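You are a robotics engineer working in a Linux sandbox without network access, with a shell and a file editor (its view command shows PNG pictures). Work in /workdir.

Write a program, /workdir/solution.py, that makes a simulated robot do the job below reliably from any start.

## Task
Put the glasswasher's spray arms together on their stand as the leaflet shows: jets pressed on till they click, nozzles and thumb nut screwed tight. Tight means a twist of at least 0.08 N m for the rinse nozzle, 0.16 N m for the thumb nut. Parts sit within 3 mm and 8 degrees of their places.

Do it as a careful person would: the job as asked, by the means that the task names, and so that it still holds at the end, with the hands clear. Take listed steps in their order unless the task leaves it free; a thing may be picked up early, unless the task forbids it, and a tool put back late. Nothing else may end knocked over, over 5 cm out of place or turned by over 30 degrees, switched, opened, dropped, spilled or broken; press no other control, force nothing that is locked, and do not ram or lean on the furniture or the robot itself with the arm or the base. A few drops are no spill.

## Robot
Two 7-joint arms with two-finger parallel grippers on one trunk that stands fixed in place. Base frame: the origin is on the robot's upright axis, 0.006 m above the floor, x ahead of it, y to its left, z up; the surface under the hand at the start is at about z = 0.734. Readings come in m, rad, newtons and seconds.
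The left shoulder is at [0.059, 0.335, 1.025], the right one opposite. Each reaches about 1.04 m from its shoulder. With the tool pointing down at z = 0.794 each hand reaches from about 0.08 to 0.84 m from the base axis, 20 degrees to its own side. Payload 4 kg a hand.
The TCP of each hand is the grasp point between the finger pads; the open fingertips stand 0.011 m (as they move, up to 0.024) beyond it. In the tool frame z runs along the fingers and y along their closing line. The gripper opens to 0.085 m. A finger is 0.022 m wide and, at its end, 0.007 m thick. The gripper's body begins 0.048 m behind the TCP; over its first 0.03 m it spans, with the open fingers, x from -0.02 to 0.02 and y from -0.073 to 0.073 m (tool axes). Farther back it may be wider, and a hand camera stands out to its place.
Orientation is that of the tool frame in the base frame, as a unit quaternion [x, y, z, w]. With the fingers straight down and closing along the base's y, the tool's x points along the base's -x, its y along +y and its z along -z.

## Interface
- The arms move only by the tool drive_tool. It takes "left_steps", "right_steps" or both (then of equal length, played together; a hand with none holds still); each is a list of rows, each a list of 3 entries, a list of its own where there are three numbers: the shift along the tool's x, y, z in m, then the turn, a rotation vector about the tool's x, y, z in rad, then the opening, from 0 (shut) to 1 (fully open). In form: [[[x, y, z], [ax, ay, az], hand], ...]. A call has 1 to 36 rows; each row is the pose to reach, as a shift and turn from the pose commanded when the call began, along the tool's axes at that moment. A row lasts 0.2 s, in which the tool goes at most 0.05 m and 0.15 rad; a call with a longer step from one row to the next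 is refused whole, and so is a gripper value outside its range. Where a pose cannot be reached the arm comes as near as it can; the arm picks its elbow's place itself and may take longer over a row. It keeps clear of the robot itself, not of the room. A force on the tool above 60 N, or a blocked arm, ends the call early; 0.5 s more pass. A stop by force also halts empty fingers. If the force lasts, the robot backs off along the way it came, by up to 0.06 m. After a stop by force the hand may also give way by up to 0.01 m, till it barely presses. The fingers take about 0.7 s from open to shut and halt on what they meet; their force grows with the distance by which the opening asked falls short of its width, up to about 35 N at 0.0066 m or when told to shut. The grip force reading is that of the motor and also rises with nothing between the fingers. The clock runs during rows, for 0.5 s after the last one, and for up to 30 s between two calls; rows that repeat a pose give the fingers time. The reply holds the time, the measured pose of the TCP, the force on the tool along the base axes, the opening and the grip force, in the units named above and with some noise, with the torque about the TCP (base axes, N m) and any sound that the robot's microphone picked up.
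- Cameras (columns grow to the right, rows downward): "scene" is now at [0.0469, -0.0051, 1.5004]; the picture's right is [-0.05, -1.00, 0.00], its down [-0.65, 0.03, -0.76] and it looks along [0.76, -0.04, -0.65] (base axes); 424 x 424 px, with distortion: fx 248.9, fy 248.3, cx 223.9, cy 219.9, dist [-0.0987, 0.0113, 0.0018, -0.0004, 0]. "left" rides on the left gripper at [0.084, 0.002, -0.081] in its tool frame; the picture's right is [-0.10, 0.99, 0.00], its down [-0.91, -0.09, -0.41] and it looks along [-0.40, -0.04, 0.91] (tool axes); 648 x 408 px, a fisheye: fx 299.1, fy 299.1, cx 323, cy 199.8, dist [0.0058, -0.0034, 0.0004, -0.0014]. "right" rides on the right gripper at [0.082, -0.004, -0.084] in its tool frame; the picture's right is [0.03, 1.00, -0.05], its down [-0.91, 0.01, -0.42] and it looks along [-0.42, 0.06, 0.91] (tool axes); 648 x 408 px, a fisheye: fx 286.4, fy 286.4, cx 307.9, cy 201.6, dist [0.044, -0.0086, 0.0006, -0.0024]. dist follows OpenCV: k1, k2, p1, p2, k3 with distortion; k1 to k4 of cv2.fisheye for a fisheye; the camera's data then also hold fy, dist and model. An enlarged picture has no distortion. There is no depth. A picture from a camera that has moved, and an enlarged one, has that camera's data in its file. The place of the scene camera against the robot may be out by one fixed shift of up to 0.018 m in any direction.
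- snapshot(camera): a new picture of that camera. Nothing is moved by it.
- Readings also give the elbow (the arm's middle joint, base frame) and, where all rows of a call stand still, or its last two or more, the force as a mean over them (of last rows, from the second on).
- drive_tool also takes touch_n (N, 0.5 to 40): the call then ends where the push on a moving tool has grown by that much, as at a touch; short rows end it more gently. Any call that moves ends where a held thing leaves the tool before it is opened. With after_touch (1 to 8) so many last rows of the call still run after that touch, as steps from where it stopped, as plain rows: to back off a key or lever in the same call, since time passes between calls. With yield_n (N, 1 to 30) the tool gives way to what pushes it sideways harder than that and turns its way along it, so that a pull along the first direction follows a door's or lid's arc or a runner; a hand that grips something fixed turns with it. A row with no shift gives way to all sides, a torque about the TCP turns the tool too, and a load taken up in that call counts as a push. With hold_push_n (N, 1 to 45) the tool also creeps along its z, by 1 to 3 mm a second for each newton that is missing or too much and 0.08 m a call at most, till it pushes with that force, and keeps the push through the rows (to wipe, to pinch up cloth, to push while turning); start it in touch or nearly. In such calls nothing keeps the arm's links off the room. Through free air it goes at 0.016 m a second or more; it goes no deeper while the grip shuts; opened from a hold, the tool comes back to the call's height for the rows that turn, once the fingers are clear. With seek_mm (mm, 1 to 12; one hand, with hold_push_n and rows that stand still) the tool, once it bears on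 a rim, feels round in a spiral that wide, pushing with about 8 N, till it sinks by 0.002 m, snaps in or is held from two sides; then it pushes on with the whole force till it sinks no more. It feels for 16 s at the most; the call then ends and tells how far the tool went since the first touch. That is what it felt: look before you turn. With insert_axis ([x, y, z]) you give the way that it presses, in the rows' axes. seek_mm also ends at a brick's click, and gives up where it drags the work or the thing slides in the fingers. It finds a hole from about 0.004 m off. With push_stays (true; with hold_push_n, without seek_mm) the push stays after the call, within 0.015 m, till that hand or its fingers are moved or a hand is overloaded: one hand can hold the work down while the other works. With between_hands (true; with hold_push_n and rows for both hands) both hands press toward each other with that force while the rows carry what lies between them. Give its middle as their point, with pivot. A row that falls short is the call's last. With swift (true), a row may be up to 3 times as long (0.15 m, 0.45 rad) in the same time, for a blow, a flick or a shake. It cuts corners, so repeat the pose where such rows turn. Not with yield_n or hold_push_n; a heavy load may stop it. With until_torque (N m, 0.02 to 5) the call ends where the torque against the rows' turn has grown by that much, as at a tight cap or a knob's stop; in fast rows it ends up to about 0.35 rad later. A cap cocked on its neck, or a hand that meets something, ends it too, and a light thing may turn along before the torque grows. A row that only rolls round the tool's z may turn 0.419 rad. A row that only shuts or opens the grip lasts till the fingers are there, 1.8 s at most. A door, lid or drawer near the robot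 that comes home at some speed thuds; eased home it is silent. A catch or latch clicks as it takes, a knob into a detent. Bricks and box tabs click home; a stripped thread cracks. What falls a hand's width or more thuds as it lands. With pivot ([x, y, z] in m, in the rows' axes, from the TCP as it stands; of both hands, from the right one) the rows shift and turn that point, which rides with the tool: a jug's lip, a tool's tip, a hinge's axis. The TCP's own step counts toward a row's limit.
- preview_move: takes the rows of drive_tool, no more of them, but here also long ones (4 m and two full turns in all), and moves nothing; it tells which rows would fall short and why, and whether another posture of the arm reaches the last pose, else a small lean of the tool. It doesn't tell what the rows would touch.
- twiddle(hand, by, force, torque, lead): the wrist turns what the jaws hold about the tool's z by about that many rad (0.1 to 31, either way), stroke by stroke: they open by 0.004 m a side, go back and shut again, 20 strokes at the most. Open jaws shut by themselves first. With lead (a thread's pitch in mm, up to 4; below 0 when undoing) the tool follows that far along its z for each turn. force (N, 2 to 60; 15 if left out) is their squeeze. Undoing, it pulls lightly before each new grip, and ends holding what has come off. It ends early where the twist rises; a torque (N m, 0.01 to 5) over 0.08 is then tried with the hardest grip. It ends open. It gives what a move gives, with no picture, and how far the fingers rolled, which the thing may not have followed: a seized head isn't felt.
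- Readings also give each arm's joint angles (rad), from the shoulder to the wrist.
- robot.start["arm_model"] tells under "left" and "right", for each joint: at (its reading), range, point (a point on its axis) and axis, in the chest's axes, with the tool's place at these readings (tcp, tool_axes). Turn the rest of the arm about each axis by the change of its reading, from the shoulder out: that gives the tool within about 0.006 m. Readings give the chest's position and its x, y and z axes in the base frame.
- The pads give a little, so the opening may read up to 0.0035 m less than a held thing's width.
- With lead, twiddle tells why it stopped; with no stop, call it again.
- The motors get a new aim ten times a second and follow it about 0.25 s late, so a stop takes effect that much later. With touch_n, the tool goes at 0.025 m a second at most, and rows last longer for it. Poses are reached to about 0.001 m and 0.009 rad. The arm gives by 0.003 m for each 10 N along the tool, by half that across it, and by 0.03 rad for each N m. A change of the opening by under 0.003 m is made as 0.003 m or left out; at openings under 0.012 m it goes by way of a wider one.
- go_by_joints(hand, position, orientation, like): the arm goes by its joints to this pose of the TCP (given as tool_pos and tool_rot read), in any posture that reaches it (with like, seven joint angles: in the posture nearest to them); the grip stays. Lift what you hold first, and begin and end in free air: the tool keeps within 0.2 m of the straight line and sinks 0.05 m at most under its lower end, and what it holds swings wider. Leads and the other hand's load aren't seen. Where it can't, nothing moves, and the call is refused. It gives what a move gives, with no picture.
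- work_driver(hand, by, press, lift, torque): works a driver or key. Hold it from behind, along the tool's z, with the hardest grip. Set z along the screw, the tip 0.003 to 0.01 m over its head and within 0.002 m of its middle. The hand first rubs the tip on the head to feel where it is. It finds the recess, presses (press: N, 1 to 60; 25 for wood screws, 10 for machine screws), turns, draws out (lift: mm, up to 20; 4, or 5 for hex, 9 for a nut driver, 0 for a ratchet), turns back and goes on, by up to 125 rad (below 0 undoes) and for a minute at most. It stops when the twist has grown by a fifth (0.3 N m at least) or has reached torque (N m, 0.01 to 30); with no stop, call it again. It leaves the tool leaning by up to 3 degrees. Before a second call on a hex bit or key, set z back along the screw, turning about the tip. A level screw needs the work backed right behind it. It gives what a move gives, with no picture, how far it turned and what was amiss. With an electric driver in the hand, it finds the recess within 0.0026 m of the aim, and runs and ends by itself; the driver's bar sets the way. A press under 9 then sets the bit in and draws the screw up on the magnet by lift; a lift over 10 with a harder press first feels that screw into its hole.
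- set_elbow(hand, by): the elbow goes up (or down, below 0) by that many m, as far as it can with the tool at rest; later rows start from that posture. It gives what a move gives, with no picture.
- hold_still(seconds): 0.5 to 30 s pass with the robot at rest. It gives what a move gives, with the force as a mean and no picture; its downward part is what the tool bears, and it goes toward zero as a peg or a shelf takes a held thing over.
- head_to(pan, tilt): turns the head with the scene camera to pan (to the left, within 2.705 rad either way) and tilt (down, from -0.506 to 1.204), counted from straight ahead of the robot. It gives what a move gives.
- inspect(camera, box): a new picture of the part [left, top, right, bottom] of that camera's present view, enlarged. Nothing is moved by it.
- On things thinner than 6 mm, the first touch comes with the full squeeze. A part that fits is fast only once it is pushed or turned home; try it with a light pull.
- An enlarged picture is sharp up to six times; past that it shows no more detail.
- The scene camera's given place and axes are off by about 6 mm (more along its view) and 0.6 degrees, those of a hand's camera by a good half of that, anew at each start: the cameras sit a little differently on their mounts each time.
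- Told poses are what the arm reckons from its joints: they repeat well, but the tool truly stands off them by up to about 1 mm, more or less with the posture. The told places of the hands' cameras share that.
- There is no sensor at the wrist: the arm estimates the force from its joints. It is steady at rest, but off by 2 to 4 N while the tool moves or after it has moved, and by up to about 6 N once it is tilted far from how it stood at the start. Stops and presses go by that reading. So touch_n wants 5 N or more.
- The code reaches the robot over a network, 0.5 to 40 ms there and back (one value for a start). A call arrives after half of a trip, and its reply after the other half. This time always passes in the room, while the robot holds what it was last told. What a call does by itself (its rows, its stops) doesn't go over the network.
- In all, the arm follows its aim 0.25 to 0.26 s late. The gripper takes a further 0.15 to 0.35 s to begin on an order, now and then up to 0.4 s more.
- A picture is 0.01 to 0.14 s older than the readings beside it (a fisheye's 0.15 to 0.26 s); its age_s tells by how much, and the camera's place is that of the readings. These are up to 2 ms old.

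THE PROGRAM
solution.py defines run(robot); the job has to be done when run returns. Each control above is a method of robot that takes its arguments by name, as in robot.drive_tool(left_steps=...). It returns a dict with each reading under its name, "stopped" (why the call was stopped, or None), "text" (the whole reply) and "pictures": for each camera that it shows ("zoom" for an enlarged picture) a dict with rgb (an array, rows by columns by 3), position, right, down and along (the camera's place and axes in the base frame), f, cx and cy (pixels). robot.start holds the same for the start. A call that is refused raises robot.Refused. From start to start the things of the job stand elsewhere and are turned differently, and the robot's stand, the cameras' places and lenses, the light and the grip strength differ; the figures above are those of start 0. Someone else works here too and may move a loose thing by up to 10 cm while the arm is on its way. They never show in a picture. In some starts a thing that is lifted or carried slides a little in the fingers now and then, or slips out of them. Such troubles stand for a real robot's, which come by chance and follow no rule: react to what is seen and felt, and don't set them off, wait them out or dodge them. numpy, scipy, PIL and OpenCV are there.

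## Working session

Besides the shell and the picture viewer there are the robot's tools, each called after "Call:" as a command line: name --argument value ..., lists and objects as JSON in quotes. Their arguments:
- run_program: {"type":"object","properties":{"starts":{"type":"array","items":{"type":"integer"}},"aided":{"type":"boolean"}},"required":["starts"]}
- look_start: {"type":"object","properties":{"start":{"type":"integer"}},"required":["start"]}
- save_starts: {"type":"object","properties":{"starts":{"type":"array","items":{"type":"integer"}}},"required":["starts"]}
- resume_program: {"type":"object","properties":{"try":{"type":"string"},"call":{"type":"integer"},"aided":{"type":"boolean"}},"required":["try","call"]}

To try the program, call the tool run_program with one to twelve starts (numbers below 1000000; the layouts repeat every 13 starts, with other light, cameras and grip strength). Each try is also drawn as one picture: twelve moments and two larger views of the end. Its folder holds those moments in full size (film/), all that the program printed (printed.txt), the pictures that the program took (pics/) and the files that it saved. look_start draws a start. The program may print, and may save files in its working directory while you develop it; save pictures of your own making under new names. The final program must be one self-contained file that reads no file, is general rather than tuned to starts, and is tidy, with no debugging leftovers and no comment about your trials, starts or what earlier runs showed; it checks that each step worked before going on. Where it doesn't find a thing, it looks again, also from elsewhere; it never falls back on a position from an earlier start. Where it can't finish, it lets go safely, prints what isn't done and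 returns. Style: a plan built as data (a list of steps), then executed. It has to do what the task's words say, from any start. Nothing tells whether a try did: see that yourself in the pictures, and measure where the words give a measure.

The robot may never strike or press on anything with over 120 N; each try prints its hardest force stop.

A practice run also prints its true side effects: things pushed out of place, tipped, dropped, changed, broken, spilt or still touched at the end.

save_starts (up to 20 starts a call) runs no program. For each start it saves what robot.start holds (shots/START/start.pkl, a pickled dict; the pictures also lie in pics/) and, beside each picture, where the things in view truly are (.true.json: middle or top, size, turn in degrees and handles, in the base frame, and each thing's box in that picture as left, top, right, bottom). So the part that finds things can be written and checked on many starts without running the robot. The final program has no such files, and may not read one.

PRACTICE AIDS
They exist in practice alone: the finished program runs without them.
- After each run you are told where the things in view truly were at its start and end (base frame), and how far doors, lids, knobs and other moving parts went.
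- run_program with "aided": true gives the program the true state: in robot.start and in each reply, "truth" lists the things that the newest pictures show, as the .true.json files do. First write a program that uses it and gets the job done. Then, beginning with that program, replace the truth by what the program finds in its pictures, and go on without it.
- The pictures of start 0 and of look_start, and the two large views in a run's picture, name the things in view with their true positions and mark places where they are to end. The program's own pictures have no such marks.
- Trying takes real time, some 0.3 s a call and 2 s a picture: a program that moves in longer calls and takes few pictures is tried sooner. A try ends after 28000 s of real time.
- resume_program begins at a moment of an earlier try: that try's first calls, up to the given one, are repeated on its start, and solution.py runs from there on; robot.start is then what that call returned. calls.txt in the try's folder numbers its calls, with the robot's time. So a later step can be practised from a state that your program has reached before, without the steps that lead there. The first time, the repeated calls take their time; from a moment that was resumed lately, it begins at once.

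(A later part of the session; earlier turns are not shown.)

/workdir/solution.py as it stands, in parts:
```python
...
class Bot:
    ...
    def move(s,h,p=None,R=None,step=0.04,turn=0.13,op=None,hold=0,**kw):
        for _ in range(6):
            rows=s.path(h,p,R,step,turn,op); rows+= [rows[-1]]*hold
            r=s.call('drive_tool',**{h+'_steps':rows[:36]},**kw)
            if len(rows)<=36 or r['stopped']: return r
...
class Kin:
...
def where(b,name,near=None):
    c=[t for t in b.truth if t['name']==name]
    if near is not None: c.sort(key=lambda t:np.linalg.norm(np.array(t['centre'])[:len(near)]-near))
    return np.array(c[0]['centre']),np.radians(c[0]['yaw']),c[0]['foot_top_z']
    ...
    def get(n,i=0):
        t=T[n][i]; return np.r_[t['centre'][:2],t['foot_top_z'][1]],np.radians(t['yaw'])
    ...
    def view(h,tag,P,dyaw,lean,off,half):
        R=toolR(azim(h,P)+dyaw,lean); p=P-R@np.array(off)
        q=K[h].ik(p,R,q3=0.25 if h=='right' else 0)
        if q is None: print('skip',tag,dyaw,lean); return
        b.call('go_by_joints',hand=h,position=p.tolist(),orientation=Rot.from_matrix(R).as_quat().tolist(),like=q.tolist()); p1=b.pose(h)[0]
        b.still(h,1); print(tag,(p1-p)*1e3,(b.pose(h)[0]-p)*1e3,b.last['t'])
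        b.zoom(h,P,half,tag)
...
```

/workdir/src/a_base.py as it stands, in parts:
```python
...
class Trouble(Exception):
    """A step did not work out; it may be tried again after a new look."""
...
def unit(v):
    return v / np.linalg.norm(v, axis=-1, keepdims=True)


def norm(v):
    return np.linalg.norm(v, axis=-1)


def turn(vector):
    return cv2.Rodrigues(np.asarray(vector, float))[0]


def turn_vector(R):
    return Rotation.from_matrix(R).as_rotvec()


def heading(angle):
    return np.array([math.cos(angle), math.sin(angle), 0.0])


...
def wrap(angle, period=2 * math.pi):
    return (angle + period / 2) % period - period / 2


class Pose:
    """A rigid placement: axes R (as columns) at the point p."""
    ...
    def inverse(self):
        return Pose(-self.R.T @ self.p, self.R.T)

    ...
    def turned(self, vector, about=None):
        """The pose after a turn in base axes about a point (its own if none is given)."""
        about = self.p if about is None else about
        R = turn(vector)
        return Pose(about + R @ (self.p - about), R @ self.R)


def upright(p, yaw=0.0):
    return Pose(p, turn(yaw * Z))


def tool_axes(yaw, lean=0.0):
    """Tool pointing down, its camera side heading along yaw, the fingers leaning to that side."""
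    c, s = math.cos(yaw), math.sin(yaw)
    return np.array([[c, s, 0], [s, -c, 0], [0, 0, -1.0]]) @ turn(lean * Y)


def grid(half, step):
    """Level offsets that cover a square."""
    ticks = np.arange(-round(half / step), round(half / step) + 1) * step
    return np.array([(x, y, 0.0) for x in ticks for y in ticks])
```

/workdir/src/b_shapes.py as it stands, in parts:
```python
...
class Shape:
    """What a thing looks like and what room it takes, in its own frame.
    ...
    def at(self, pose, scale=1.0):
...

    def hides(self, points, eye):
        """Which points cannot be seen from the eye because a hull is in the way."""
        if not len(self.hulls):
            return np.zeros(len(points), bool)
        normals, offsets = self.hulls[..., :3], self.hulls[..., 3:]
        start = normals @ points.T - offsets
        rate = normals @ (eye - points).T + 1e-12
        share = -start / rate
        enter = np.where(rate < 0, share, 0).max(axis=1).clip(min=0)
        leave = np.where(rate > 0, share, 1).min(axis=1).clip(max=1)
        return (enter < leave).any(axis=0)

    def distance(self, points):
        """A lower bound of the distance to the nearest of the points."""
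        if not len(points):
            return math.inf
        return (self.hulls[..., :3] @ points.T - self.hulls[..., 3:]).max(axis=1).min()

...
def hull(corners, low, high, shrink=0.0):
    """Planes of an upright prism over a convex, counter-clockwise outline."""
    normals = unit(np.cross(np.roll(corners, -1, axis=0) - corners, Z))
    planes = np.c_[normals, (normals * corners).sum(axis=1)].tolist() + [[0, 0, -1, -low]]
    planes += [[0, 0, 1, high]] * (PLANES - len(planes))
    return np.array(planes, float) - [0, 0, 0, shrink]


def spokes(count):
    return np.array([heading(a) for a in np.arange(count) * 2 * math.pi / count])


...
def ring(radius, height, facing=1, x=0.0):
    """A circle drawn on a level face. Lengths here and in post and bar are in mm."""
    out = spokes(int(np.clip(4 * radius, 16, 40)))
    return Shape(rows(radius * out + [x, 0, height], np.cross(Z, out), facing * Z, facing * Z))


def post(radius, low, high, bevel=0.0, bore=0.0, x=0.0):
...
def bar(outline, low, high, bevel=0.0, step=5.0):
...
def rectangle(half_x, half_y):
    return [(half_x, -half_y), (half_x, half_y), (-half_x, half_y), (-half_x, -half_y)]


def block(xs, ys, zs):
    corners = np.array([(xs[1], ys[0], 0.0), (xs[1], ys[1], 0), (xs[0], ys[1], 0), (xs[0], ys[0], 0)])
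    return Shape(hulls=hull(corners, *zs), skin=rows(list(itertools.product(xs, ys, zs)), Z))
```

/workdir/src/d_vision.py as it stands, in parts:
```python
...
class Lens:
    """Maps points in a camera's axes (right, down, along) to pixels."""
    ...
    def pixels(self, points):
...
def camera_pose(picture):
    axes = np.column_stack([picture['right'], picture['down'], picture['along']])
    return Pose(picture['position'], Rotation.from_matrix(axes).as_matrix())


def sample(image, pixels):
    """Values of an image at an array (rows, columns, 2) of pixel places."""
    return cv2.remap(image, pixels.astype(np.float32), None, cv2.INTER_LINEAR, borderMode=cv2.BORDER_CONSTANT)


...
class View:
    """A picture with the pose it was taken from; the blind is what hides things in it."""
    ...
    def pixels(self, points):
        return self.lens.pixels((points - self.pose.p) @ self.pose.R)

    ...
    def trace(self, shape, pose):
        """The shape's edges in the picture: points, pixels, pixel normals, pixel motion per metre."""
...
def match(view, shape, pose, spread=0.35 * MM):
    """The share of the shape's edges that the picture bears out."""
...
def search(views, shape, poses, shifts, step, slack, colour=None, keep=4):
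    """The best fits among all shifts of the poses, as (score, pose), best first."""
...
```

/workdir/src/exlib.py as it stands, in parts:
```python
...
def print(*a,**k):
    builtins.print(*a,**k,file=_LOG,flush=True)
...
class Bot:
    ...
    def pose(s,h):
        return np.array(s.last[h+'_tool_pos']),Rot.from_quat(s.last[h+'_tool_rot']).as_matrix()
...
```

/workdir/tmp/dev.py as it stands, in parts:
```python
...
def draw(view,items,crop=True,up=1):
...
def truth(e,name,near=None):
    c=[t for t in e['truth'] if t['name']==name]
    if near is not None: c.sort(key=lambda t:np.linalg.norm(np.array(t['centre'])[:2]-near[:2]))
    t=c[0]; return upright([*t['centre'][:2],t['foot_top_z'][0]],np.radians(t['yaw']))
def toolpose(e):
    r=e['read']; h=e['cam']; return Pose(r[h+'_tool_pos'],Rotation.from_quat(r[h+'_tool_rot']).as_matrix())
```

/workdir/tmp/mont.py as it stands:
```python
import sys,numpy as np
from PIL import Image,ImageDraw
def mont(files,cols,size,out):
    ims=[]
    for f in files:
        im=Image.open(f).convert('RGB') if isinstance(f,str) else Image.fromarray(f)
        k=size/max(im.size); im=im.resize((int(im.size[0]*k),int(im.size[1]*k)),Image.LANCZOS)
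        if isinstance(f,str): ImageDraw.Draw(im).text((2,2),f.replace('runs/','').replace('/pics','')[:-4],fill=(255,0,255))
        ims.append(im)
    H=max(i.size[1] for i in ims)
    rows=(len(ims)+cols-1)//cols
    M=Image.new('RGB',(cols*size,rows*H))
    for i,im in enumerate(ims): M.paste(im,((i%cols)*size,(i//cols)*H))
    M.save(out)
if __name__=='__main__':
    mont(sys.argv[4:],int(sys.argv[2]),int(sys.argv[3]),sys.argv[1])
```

```bash
cd /workdir && cat > tmp/t3.py <<'E'
exec(open('tmp/dev.py').read())
L=pickle.load(open('runs/017_start0/log.pkl','rb'))
fix={h:Pose(a,turn(b)) for h,(a,b) in pickle.load(open('tmp/fix0.pkl','rb')).items()}
K=1.064*MM
def V(e): return View(e['pic'],camera_pose(e['pic'])@fix[e['cam']])
from scipy.ndimage import maximum_filter
def rz(views,pose,rs,zs,x=0):
    o=spokes(72); M=np.zeros((len(rs),len(zs)))
    for v in views:
        for j,z in enumerate(zs):
            P=pose@((rs[:,None,None]*o+[x,0,z])*K); px=v.pixels(P); t=unit(v.pixels(P+1e-5*np.cross(Z,o)@pose.R.T)-px); n=t[...,::-1]*[1,-1]
            a=norm(sample(v.dx,px)*n[...,:1]+sample(v.dy,px)*n[...,1:]); M[:,j]+=np.sqrt(a).mean(1)/len(views)
    pk=np.argwhere((M==maximum_filter(M,(7,9)))); pk=sorted(pk,key=lambda a:-M[a[0],a[1]])[:7]
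    return [(round(float(rs[a]),2),round(float(zs[b]),1),round(float(M[a,b]),1)) for a,b in pk]
for name,idx,sh,near,rs,zs in [
 ('bearing bush',range(8),post(16,0,14,0.6,7.3),[.573,-.329],(5,18),(-2,16)),
 ('wash arm',range(28,36),post(25,0,24,0.6,7.3),None,(5,28),(-2,28)),
 ('thumb nut',[11,12,13],post(17,0,20,1),None,(5,19),(-2,23)),
 ('spacer sleeve',[14,15,16],post(12.5,0,30,.6,7.3),None,(5,15),(-2,33)),
 ('rinse arm',[17,19],post(18,0,20,.6,7.3),None,(5,20),(-2,24)),
 ('wash jet',[40,41,42],post(9,0,18,1)+ring(2,18),'cam',(1,11),(-2,21)),
 ('spindle stand',range(22,28),post(20,12,20,1)+post(7,20,124,1)+post(4,124,136,1),None,(2,9),(115,140)),
 ('spindle stand',range(22,28),post(20,12,20,1)+post(7,20,124,1)+post(4,124,136,1),None,(5,24),(8,26)),
 ]:
    vs=[V(L[i]) for i in idx]; e=L[idx[0]]
    p0=truth(e,name,vs[0].pose.p if near=='cam' else None if near is None else np.array(near)); sh=sh.at(Pose(),K)
    sc,p=search(vs,sh,[p0],grid(.003,.001),.001,[.003,.003,.002,0,0,0],keep=2)[0]
    print(name,round(sc,2),p.p,(p.p-p0.p)/MM,'\n    ',rz(vs,p,np.arange(*rs,0.05),np.arange(*zs,0.1)))
E
python3 tmp/t3.py
```

```text
bearing bush 0.82 [ 0.5727 -0.3293  0.7378] [-0.269  -0.3031 -0.2413] 
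     [(7.3, 13.8, 6.5), (16.05, 13.1, 5.9), (7.3, 0.8, 3.2), (16.15, 0.9, 2.5), (16.85, 5.8, 2.5), (6.85, 4.9, 2.4), (5.45, 6.6, 1.9)]
wash arm 0.86 [0.744  0.354  0.7381] [1.0148 0.001  0.128 ] 
     [(7.35, 23.9, 6.7), (24.45, 24.0, 3.9), (25.05, 23.3, 3.5), (7.5, 0.9, 2.1), (6.8, 16.2, 2.0), (6.65, 14.0, 1.9), (6.45, 12.8, 1.9)]
thumb nut 0.72 [ 0.7171 -0.4217  0.7376] [-0.8956  0.2585 -0.4194] 
     [(16.05, 20.1, 3.0), (17.0, 18.8, 2.4), (16.65, 21.7, 1.9), (18.1, 4.7, 1.8), (17.1, 12.7, 1.8), (16.5, 17.5, 1.8), (17.7, 7.9, 1.7)]
spacer sleeve 0.9 [ 0.744  -0.3625  0.7378] [ 0.0269  0.55   -0.1687] 
     [(7.3, 30.0, 5.0), (12.5, 29.3, 4.1), (11.9, 30.3, 3.1), (12.3, 31.0, 2.6), (7.6, 25.0, 2.4), (7.55, 25.9, 2.4), (6.1, 27.1, 2.4)]
rinse arm 0.86 [ 0.6765 -0.4839  0.7379] [-0.4968  0.0681 -0.1384] 
     [(7.3, 20.1, 7.7), (17.4, 19.9, 4.3), (17.95, 19.1, 4.2), (17.6, 18.5, 4.1), (17.75, 21.3, 3.2), (8.0, 4.2, 3.1), (18.05, 14.6, 3.0)]
wash jet 0.84 [0.676  0.2025 0.7382] [ 0.9501 -0.5356  0.2031] 
     [(2.05, 18.1, 4.7), (9.0, 16.9, 3.7), (8.05, 18.1, 2.9), (1.95, 20.8, 2.6), (8.8, 20.0, 2.5), (8.35, 15.1, 2.1), (9.55, 1.2, 2.1)]
spindle stand 0.58 [ 0.7286 -0.0665  0.7343] [-0.3675  0.5469  0.3171] 
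     [(3.0, 135.8, 4.5), (5.75, 123.5, 4.3), (4.25, 129.5, 4.0), (3.95, 134.2, 3.9), (6.05, 127.9, 3.7), (3.95, 124.0, 3.6), (3.3, 139.0, 3.6)]
spindle stand 0.58 [ 0.7286 -0.0665  0.7343] [-0.3675  0.5469  0.3171] 
     [(22.0, 13.6, 4.8), (20.1, 19.1, 4.8), (21.45, 8.1, 3.1), (7.0, 19.6, 2.9), (5.0, 25.9, 1.7), (5.05, 9.7, 1.7), (5.0, 22.0, 1.6)]
```

```bash
cd /workdir && cat > tmp/t4.py <<'E'
exec(open('tmp/t3.py').read().split('for name,idx')[0])
def half(pts): return pts+[(-x,-y) for x,y in pts]
wash=post(25,0,24,.6,7.3)+bar(half([(133,-11),(140,-5),(140,5),(133,11),(0,15)]),4,19,1)
for x in(-120,-64.5,64.5,120): wash=wash+post(3.5,19,27,.8,x=x)
rinse=post(18,0,20,.6,7.3)+bar(rectangle(118,7),3,16,1.5)+post(3.5,16,22,.8,x=94)+post(3.5,16,22,.8,x=-94)
noz=post(10.2,0,14,.6)+post(4,14,21,0.5)+ring(1.2,21)+ring(5.5,14)
stand=bar(rectangle(75,60),0,12,1)+post(21,12,20,1)+post(7,20,124,1.2)+post(4,124,136,1)
ims=[]
for name,idx,sh,show in [('wash arm',[39,28,29,36,37,38],wash,[39,37,38,32]),('rinse arm',[21,17,18,19,20],rinse,[21,20,18,19]),('spindle stand',range(22,28),stand,[25])]:
    vs=[V(L[i]) for i in idx]; sh=sh.at(Pose(),K); p0=truth(L[idx[0]],name)
    p=fit(vs,sh,p0,[.002,.002,.0003,0,0,.02]); print(name,p.p,np.degrees(p.yaw),[round(match(v,sh,p),2) for v in vs])
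    if name=='wash arm':
        for x in (-120,120,-64.5,64.5):
            for vv in ([V(L[i]) for i in (36,37,38)],[V(L[39])]):
                pg=post(3.5,19,27,.8).at(Pose(),K); q0=p@Pose([x*K,0,0]); sc,q=search(vv,pg,[q0],grid(.003,.001),.001,[.003,.003,.002 if len(vv)>1 else 0,0,0,0],keep=2)[0]
                if sc>0: print(x,round(sc,2),(p.inverse@q.p)/K, rz(vv,q,np.arange(2,5,.05),np.arange(15,30,.1))[:4] if len(vv)>1 else '')
    if name=='rinse arm':
        for x in (-94,94):
            vv=[V(L[i]) for i in (18,20)]
            pg=post(3.5,16,22,.8).at(Pose(),K); q0=p@Pose([x*K,0,0]); sc,q=search(vv,pg,[q0],grid(.003,.001),.001,[.003,.003,.002,0,0,0],keep=2)[0]
            if sc>0: print(x,round(sc,2),(p.inverse@q.p)/K, rz(vv,q,np.arange(2,5,.05),np.arange(12,25,.1))[:4])
    ims+=[draw(V(L[i]),[(sh,p)],up=2 if i in(39,21) else 1) for i in show]
ims[0]=ims[0][:ims[0].shape[0]//2,ims[0].shape[0]//4:3*ims[0].shape[0]//4]; ims[4]=ims[4][:ims[4].shape[0]//2,ims[4].shape[0]//4:3*ims[4].shape[0]//4]
L2=pickle.load(open('runs/010_start0/log.pkl','rb')); noz=noz.at(Pose(),K)
for e in (L2[11],L2[10],L[21]):
    v=V(e); t=truth(e,'rinse nozzle',toolpose(e).p); sc,p=search([v],noz,[t],grid(.003,.001),.001,[.003,.003,.001,0,0,0])[0]; print(sc,(p.p-t.p)/MM,(toolpose(e).inverse@p.p)); ims.append(draw(v,[(noz,p)],up=2))
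mont(ims,4,390,'tmp/a.png')
E
python3 tmp/t4.py
```

```text
wash arm [0.744  0.3541 0.738 ] -10.06122513629068 [0.53, 0.79, 0.79, 0.54, 0.37, 0.45]
-120 0.49 [-119.9696    0.0114   -0.6239] [(3.05, 27.5, 2.3), (3.8, 18.4, 2.1), (4.3, 25.0, 1.9), (4.55, 20.1, 1.8)]
-120 0.43 [-119.868    0.309    0.   ] 
120 0.44 [119.7299  -0.1683   0.    ] 
-64.5 0.54 [-64.727    0.5351  -0.    ] 
64.5 0.64 [64.7304 -0.1037 -0.    ] 
rinse arm [ 0.6765 -0.484   0.7379] -16.014480750285855 [0.52, 0.88, 0.47, 0.73, 0.53]
-94 0.63 [-94.8847  -0.1494   0.1045] [(3.0, 21.9, 4.1), (3.4, 21.2, 3.9), (3.75, 14.0, 3.5), (3.45, 22.9, 3.5)]
spindle stand [ 0.7287 -0.0665  0.7342] -69.3966178802238 [0.69, 0.64, 0.7, 0.55, 0.75, 0.63]
0.37753171034386607 [-0.3625  0.2083  2.2167] [ 0.0003 -0.0002  0.0247]
0.39629710866266654 [ 0.0207 -1.4619  1.2806] [-0.0014 -0.0005  0.0258]
0.5542176997379286 [-0.003   1.2839 -1.2489] [-0.0505 -0.0833  0.1432]
```

View /workdir/tmp/a.png

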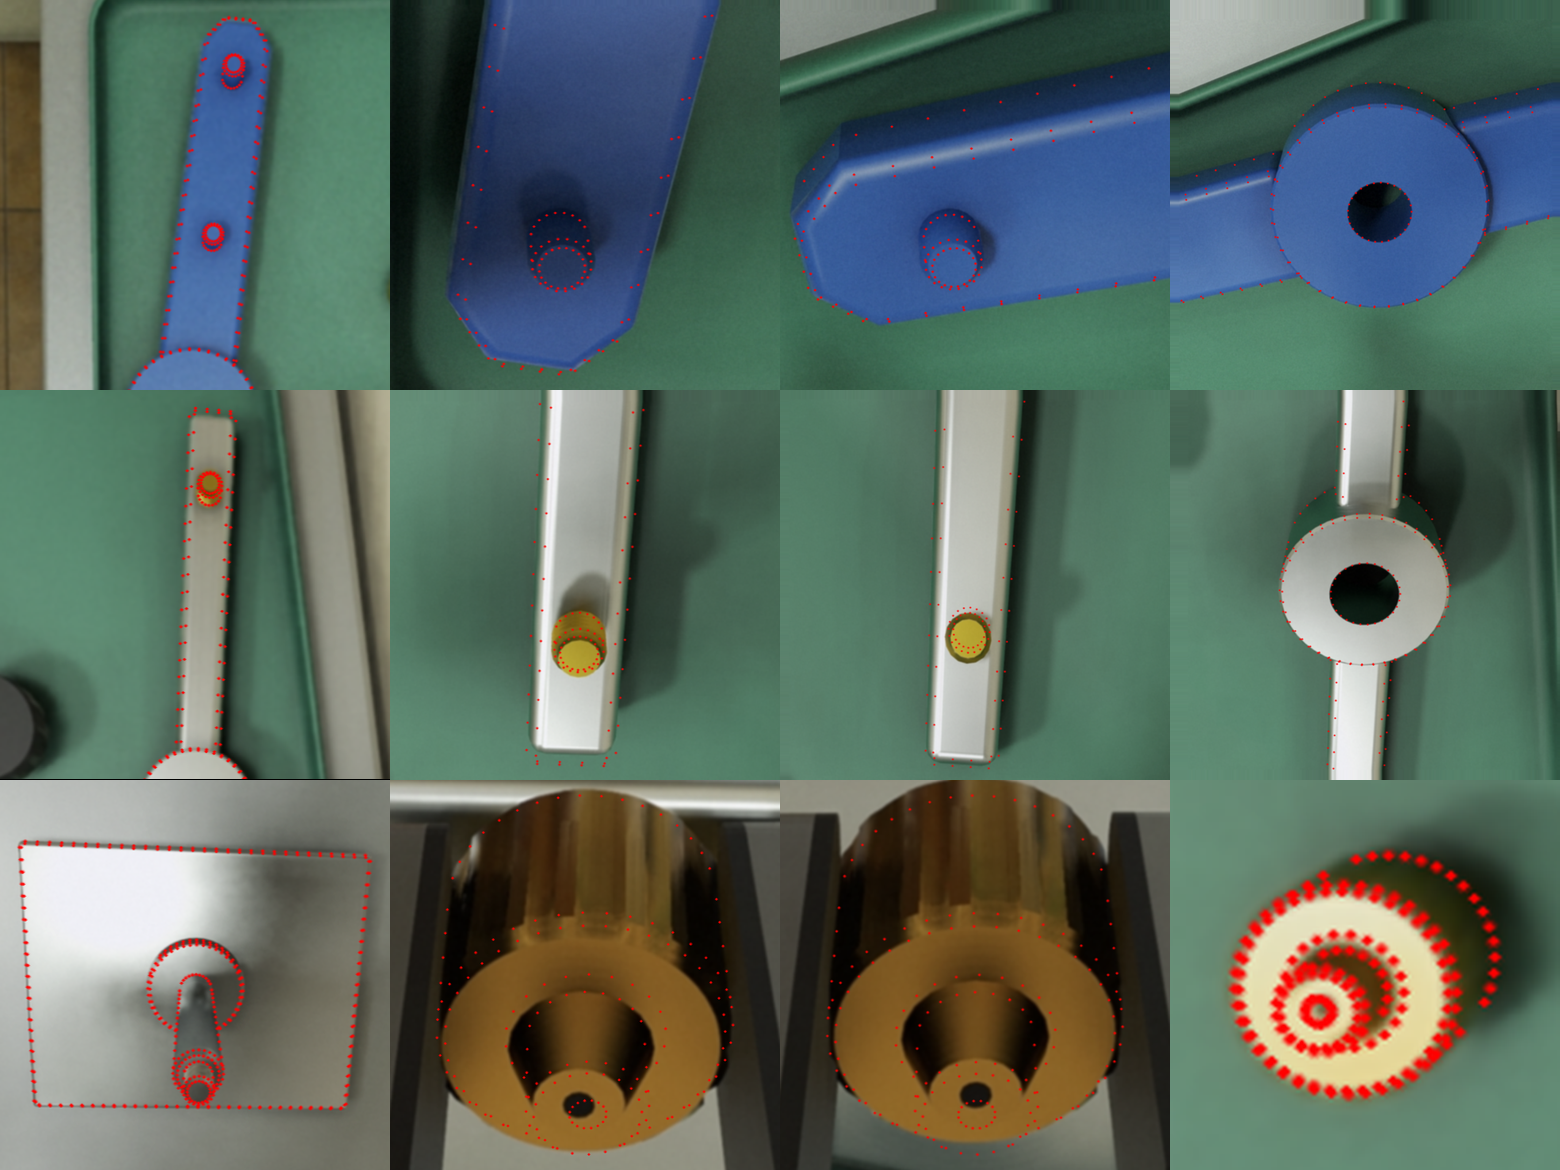

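```bash
cd /workdir && cat > tmp/t5.py <<'E'
exec(open('tmp/t3.py').read().split('for name,idx')[0])
def half(pts): return pts+[(-x,-y) for x,y in pts]
def strength(v,sh,p):
    P,px,n,_=v.trace(sh,p)
    if not len(P): return 0
    a=norm(sample(v.dx,px[None])[0]*n[:,:1]+sample(v.dy,px[None])[0]*n[:,1:]); return np.sqrt(a).mean()
def opt(f,x,rng):
    x=list(x)
    for it in range(3):
        for i in range(len(x)):
            c=[x[i]+d for d in np.linspace(-rng,rng,13)/(1+it)]
            x[i]=max(c,key=lambda a:f(x[:i]+[a]+x[i+1:]))
    return np.round(x,1),f(x)
pw=upright([0.744,0.3541,0.738],np.radians(-10.06)); vs=[V(L[i]) for i in [39,28,30,31,32,36,37,38]]
def W(x): return (post(25,0,24,.6,7.3)+bar(half([(x[0],-x[1]),(x[2],-x[3]),(x[2],x[3]),(x[0],x[1]),(0,x[4])]),x[5],x[6],0)).at(Pose(),K)
print(opt(lambda x:sum(strength(v,W(x),pw) for v in vs),[132,12,139.5,5,15,3,17.5],2))
pr=upright([0.6765,-0.484,0.7379],np.radians(-16.01)); vs=[V(L[i]) for i in [21,17,18,19,20]]
def Rr(x): return (post(18,0,20,.6,7.3)+bar(rectangle(x[0],x[1]),x[2],x[3],0)).at(Pose(),K)
print(opt(lambda x:sum(strength(v,Rr(x),pr) for v in vs),[118,6.5,2,13],2))
L2=pickle.load(open('runs/010_start0/log.pkl','rb'))
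vs=[V(e) for e in (L2[11],L2[10])]; ts=[truth(e,'rinse nozzle',toolpose(e).p) for e in (L2[11],L2[10])]
def N(x): return (post(x[0],0,x[1],x[2])+ring(x[3],x[1])+ring(x[4],x[5])+ring(1,x[5])).at(Pose(),K)
x=[10.2,16,.9,5,3,21]
ps=[search([v],N(x),[t],grid(.003,.001),.001,[.003,.003,.0005,0,0,0])[0][1] for v,t in zip(vs,ts)]
x,_=opt(lambda x:sum(strength(v,N(x),fit([v],N(x),p,[.001,.001,0.0003,0,0,0],(.5,))) for v,p in zip(vs,ps)),x,1); print(x)
ims=[]
for v,p,t in zip(vs,ps,ts):
    p=fit([v],N(x),p,[.001,.001,0.001,0,0,0]); print((p.p-t.p)/MM,match(v,N(x),p)); ims.append(draw(v,[(N(x),p)]))
mont(ims,2,400,'tmp/a.png')
E
python3 tmp/t5.py
```

```text
(array([132.4,  12.1, 139.8,   5.7,  14.9,   1. ,  16.8]), np.float64(28.28306064275875))
(array([116.6,   6.2,  -1.7,  12.2]), np.float64(23.82714930012923))
[10.4 15.6  0.9  4.9  3.1 20.9]
[-0.6431 -0.1449  1.2619] 0.6476199593841692
[-0.2576 -0.4755  0.6662] 0.7170807220912665
```

```bash
cd /workdir && df -h . | tail -1 && du -sh runs
python3 - <<'E'
s=open('src/b_shapes.py').read()
old=s[s.index("    def hides(self"):s.index("    def distance(self")]
new='''    def crossings(self, points, ways, margin=0.0):
        """Where lines from the points along their ways enter and leave each hull."""
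        normals, offsets = self.hulls[..., :3], self.hulls[..., 3:]
        rate = normals @ ways.T + 1e-12
        share = (offsets + margin - normals @ points.T) / rate
        return np.where(rate < 0, share, -np.inf).max(axis=1), np.where(rate > 0, share, np.inf).min(axis=1)

    def hides(self, points, eye):
        """Which points cannot be seen from the eye because a hull is in the way."""
        enter, leave = self.crossings(points, eye - points)
        return (enter.clip(min=0) < leave.clip(max=1)).any(axis=0)

    def rise(self, points, up, margin):
        """How far the shape has to go up to pass over the points."""
        enter, leave = self.crossings(points, -up[None], margin)
        return float(leave[enter < leave].max(initial=0.0))

'''
open('src/b_shapes.py','w').write(s.replace(old,new))
E
cat > src/c_kit.py <<'E'
# ---------------------------------------------------------------- the kit and the hand

BORE, SPINDLE_TIP = 7.3, 136
PEGS, PEG_FOOT, PEG_TIP = (120, 65, -65, -120), 18, 27
STUDS, STUD_FOOT, STUD_TIP = (95, -95), 14, 22


class Kind:
    """A sort of part: a round core and, for the arms and the stand, a body that gives it a direction."""

    def __init__(self, name, colour, count, radius, height, core, body, size):
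        self.name, self.colour, self.count, self.round = name, colour, count, body is None
        self.radius, self.height = radius * size, height * size
        self.core = core.at(Pose(), size)
        self.shape = self.core if self.round else (core + body).at(Pose(), size)


def pin(foot, tip, x=0.0):
    return post(3.8, foot, tip, 0.8, x=x)


def make_kit(size):
    """The kinds of part by name. Their proportions are in mm; size is the length of one such mm."""
    blade = [(132.4, -12), (139.8, -5.7), (139.8, 5.7), (132.4, 12), (0, 15)]
    wash = bar(blade + [(-x, -y) for x, y in blade], 1, 16.8)
    rinse = bar(rectangle(116.8, 6.2), 0.5, 12.6)
    spindle = post(21, 12, 20, 1) + post(7, 20, 124, 1.2) + post(4, 124, SPINDLE_TIP, 1)
    spout = ring(4.9, 16) + ring(3.1, 21) + ring(1, 21) + Shape(hulls=post(3.4, 16, 20.5).hulls)
    kinds = [
        ('stand', None, 1, 7, SPINDLE_TIP, spindle, bar(rectangle(75, 60), 0, 12, 0.8)),
        ('wash arm', 'blue', 1, 25, 24, post(25, 0, 24, 0.6, BORE),
         sum((pin(PEG_FOOT, PEG_TIP, x) for x in PEGS), wash)),
        ('rinse arm', 'steel', 1, 18, 20, post(18, 0, 20, 0.6, BORE),
         sum((pin(STUD_FOOT, STUD_TIP, x) for x in STUDS), rinse)),
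        ('bush', 'white', 2, 16, 14, post(16, 0, 14, 0.6, BORE), None),
        ('sleeve', 'black', 1, 12.5, 30, post(12.5, 0, 30, 0.6, BORE), None),
        ('nut', 'black', 1, 17, 20, post(16.9, 0, 20, 0.9) + ring(4.3, 0, -1), None),
        ('jet', 'yellow', 4, 9, 18, post(9, 0, 18, 1) + ring(2, 18) + ring(4, 0, -1), None),
        ('nozzle', 'brass', 2, 10.4, 21, post(10.3, 0, 16, 0.9) + spout + ring(4, 0, -1), None),
    ]
    return {kind[0]: Kind(*kind, size) for kind in kinds}


FULL_GAP, PAD_HALF, FINGER_LINK = 85 * MM, 11 * MM, 57.2 * MM


def fingertip(gap):
    """How far the fingertips stand beyond the TCP at an opening."""
    return 24.3 * MM - FINGER_LINK + math.sqrt(FINGER_LINK ** 2 - (gap / 2 - 5 * MM) ** 2)


def finger_shape(gap):
    half, tip = gap / 2 / MM, fingertip(gap) / MM
    shape = block((-20, 20), (-63 - half / 4, 63 + half / 4), (-95, -48))
    for side in (-1, 1):
        for width, inner, outer, zs in ((11, half, half + 7.5, (tip - 20, tip)),
                                        (13.5, half, half + 16, (tip - 38, tip - 18)),
                                        (19.5, min(half, 14), half + 32, (-48, tip - 38))):
            shape += block((-width, width), sorted((side * inner, side * outer)), zs)
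    return shape.at(Pose(), MM)


def wrist_shape(camera):
    x, y, z = camera / MM
    blocks = [((-30, 30), (-40, 40), (-105, -88)), ((-38, 38), (-38, 38), (-150, -105)),
              ((-55, -28), (-25, 25), (-124, -89)), ((38, x + 20), (y - 25, y + 25), (-125, z + 2)),
              ((-46, 82), (-46, 46), (-175, -147)), ((-46, 46), (-50, 50), (-350, -175))]
    return sum((block(*b) for b in blocks), Shape()).at(Pose(), MM)


def grip_pose(width, lean, lowest=3 * MM):
    """The tool round an upright axis through the origin, its lowest corner at the given height."""
    axes = tool_axes(0, lean)
    tip = np.array([8 * MM * math.sin(lean), 0, lowest + PAD_HALF * abs(math.sin(lean))])
    return Pose(tip - fingertip(width) * axes[:, 2], axes)


class Thing:
    """A part or the stand. It lies loose, or rides on a parent: another thing or an arm."""

    def __init__(self, kind, pose):
        self.kind, self.parent, self.local = kind, None, pose

    @property
    def pose(self):
        return self.parent.pose @ self.local if self.parent else self.local

    @pose.setter
    def pose(self, pose):
        self.local = self.parent.pose.inverse @ pose if self.parent else pose

    @property
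    def points(self):
        return self.pose @ self.kind.shape.skin[:, 0]

    @property
    def middle(self):
        return self.pose @ (self.kind.height / 2 * Z)

    def attach(self, parent, pose=None):
        pose = pose or self.pose
        self.parent = parent
        self.pose = pose

    def rides_on(self, other):
        return self is other or (isinstance(self.parent, Thing) and self.parent.rides_on(other))


E
cat > src/e_arm.py <<'E'
# ---------------------------------------------------------------- the arms

WRIST_TO_TCP, REACH, ELBOW_IN = 0.309, 0.722, 0.15


class Link:
    """Calls the robot and keeps its newest readings."""

    def __init__(self, robot):
        self.robot, self.readings = robot, robot.start

    def call(self, control, **arguments):
        try:
            reply = getattr(self.robot, control)(**arguments)
        except self.robot.Refused as refusal:
            raise Trouble(f'{control} was refused: {refusal}') from refusal
        if 't' in reply:
            self.readings = reply
        return reply


class Arm:
    """One arm with its gripper and its camera."""

    def __init__(self, link, side):
        self.link, self.side = link, side
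        start = link.robot.start
        model, chest = start['arm_model'][side], Pose(start['chest position'], np.transpose(start['chest axes']))
        self.rest, self.limits = np.array(model['at']), np.array(model['range'])
        self.joint_points, self.joint_axes = chest @ model['point'], unit(np.array(model['axis'])) @ chest.R.T
        self.rest_pose = chest @ Pose(model['tcp'], np.transpose(model['tool_axes']))
        self.shoulder = np.r_[self.joint_points[0, :2], self.joint_points[1, 2]]
        picture = start['pictures'].get(side) or link.call('snapshot', camera=side)['pictures'][side]
        self.lens, self.mount = Lens(picture), self.pose.inverse @ camera_pose(picture)
        self.wrist = wrist_shape(self.mount.p)
        self.mount_error, self.calibrated = Pose(), False
        self.opening, self.held, self.parked = FULL_GAP, None, False

    def reading(self, name):
        return np.array(self.link.readings[f'{self.side}_{name}'])

    @property
    def pose(self):
        return Pose(self.reading('tool_pos'), Rotation.from_quat(self.reading('tool_rot')).as_matrix())

    @property
    def gap(self):
        return float(self.reading('finger_gap'))

    @property
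    def camera(self):
        return self.mount @ self.mount_error

    def body(self, gap=None):
        """The hand with what it holds, in the tool's frame."""
        shape = finger_shape(self.gap if gap is None else gap) + self.wrist
        return shape + self.held.kind.shape.at(self.held.local) if self.held else shape

    def bearing(self, point):
        return bearing(point - self.shoulder)

    def twist(self, pose):
        """How far the camera is turned from the side of the hand that faces away from the shoulder."""
        return wrap(math.atan2(pose.R[0, 1], -pose.R[1, 1]) - self.bearing(pose.p))

    def stretch(self, pose):
        return float(norm(pose @ (-WRIST_TO_TCP * Z) - self.shoulder))

    def within_reach(self, pose):
        """The pose, drawn level toward the shoulder if the arm is too short for it."""
        wrist = pose @ (-WRIST_TO_TCP * Z) - self.shoulder
        excess = norm(wrist[:2]) - math.sqrt((REACH + 4 * MM) ** 2 - wrist[2] ** 2)
        return pose + -max(excess, 0) * heading(bearing(wrist))

    def forward(self, angles):
        moved, points, axes = Pose(), [], []
        for point, axis, change in zip(self.joint_points, self.joint_axes, angles - self.rest):
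            points.append(moved @ point)
            axes.append(moved.R @ axis)
            moved = moved.turned(axes[-1] * change, points[-1])
        return moved @ self.rest_pose, np.array(points), np.array(axes)

    def posture(self, pose):
        """Joint angles for a pose with the elbow up and a little inward, or None."""
        sense = self.joint_axes[0, 2]
        angles = np.array([sense * self.bearing(pose @ (-WRIST_TO_TCP * Z)), 0.7, ELBOW_IN, 1.0, 0, 1.2,
                           sense * self.twist(pose)])
        free = [0, 1, 3, 4, 5, 6]
        for _ in range(50):
            now, points, axes = self.forward(angles)
            miss = np.r_[pose.p - now.p, turn_vector(pose.R @ now.R.T)]
            if abs(miss).max() < 3e-4:
                return angles
            rates = np.vstack([np.cross(axes, now.p - points).T, axes.T])[:, free]
            change = rates.T @ np.linalg.solve(rates @ rates.T + 1e-4 * np.eye(6), miss)
            angles[free] += change * min(1, 0.3 / abs(change).max())
            angles = np.clip(angles, self.limits[:, 0] + 0.08, self.limits[:, 1] - 0.08)
        return None

    def line(self, start, goal, step=25 * MM, angle=0.1):
        """Poses from start (left out) to goal; the hand turns the way that does not wind up the wrist."""
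        spin = self.twist(goal) - self.twist(start) + wrap(self.bearing(goal.p) - self.bearing(start.p))
        if abs(wrap(spin)) < 0.5:
            spin = wrap(spin)
        tilt = turn_vector(turn(-spin * Z) @ goal.R @ start.R.T)
        count = math.ceil(max(1, norm(goal.p - start.p) / step, (abs(spin) + norm(tilt)) / angle))
        return [Pose(start.p + t * (goal.p - start.p), turn(t * spin * Z) @ turn(t * tilt) @ start.R)
                for t in np.arange(1, count + 1) / count]

    def drive(self, poses, **stops):
        """Goes through the poses, one a row, and returns the last reply."""
        base = self.pose
        for first in range(0, len(poses), 36):
            steps = [base.inverse @ pose for pose in poses[first:first + 36]]
            steps = [[step.p.tolist(), turn_vector(step.R).tolist(), self.opening / FULL_GAP] for step in steps]
            reply = self.link.call('drive_tool', **{f'{self.side}_steps': steps}, **stops)
            if self.held and self.gap < 1.2 * self.held.kind.radius:
                raise Trouble(f'the {self.held.kind.name} is no longer between the fingers')
            if reply['stopped']:
                break
            base = poses[first:first + 36][-1]
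        return reply

    def follow(self, poses):
        """Goes through free air and comes to rest."""
        stopped = self.drive(poses + poses[-1:])['stopped']
        if stopped:
            raise Trouble(f'the {self.side} arm was stopped: {stopped}')

    def glide(self, goal, step=25 * MM, angle=0.1):
        self.follow(self.line(self.pose, goal, step, angle))

    def lift(self, height, step=15 * MM):
        self.follow([self.within_reach(pose) for pose in self.line(self.pose, self.pose + height * Z, step)])

    def feel(self, goal, force=7, step=1.5 * MM):
        """Goes slowly toward a pose; tells whether a touch ended the move."""
        return bool(self.drive(self.line(self.pose, goal, step), touch_n=force)['stopped'])

    def jump(self, goal):
        """Goes to a pose by the joints, which also sets the elbow right; tells whether it did."""
        angles = self.posture(goal)
        if angles is None:
            return False
        try:
            self.link.call('go_by_joints', hand=self.side, position=goal.p.tolist(),
                           orientation=Rotation.from_matrix(goal.R).as_quat().tolist(), like=angles.tolist())
        except Trouble:
            return False
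        return True

    def open(self, gap):
        self.opening = float(np.clip(gap, 0, FULL_GAP))
        self.drive([self.pose] * 2)

    def shut_on(self, width):
        self.open(0)
        if not 0.94 * width - 3.5 * MM < self.gap < width + 2.5 * MM:
            raise Trouble(f'the fingers shut to {self.gap / MM:.0f} mm on something {width / MM:.0f} mm wide')

    def look(self, points=None):
        """An enlarged picture of the points, or the camera's whole view."""
        if points is None:
            picture = self.link.call('snapshot', camera=self.side)['pictures'][self.side]
        else:
            pixels = np.clip(self.lens.pixels((self.pose @ self.camera).inverse @ points), 0, self.lens.size)
            low, high = pixels.min(axis=0), pixels.max(axis=0)
            half = int(np.clip((high - low).max() / 2 + 14, 54, self.lens.size.min() / 2))
            u, v = np.clip((low + high) / 2, half, self.lens.size - half).astype(int).tolist()
            box = [u - half, v - half, u + half, v + half]
            picture = self.link.call('inspect', camera=self.side, box=box)['pictures']['zoom']
        return View(picture, camera_pose(picture) @ self.mount_error, finger_shape(self.gap).at(self.pose))


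E
sed -n 1,12p runs/014_start0/calls.txt | cut -c1-200; ls runs/017_start0 runs/017_start0/pics | head -20; grep -h "touch\|twist\|left the" runs/01[0-4]_start0/log.txt | cut -d'|' -f2 | cut -c1-220 | sort | uniq -c | sort -rn | head -12
```

```text
/dev/vda        252G  1.8G   80G   3% /
279M	runs
1 8.3 s go_by_joints
2 8.3 s snapshot
3 16.5 s go_by_joints
4 18.2 s drive_tool
5 18.3 s snapshot
6 19.2 s drive_tool
7 19.2 s snapshot
8 20.1 s drive_tool
9 20.1 s snapshot
10 21.1 s drive_tool
11 22.4 s drive_tool
12 23.6 s drive_tool
runs/017_start0:
calls.txt
film
film.png
log.pkl
log.txt
pics
printed.txt
solution.py

runs/017_start0/pics:
000_left.json
000_left.png
000_right.json
000_right.png
000_scene.json
000_scene.png
007_zoom.json
007_zoom.png
011_zoom.json
      1  stopped in row 9 (right hand): the held thing left the tool; the commanded pose is now the measured one
      1  stopped in row 7 (left hand): the force on the tool changed by as much as was asked; the commanded pose now lies on the row's line, as far along as the tool got
      1  stopped in row 5 (left hand): the force on the tool changed by as much as was asked; the commanded pose now lies on the row's line, as far along as the tool got
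      1  fingers rolled: 1.658 / strokes: 3 / stopped: the twist at the wrist rose to the torque asked for
      1  fingers rolled: 0.035 / strokes: 2 / stopped: the twist at the wrist rose to the torque asked for
```

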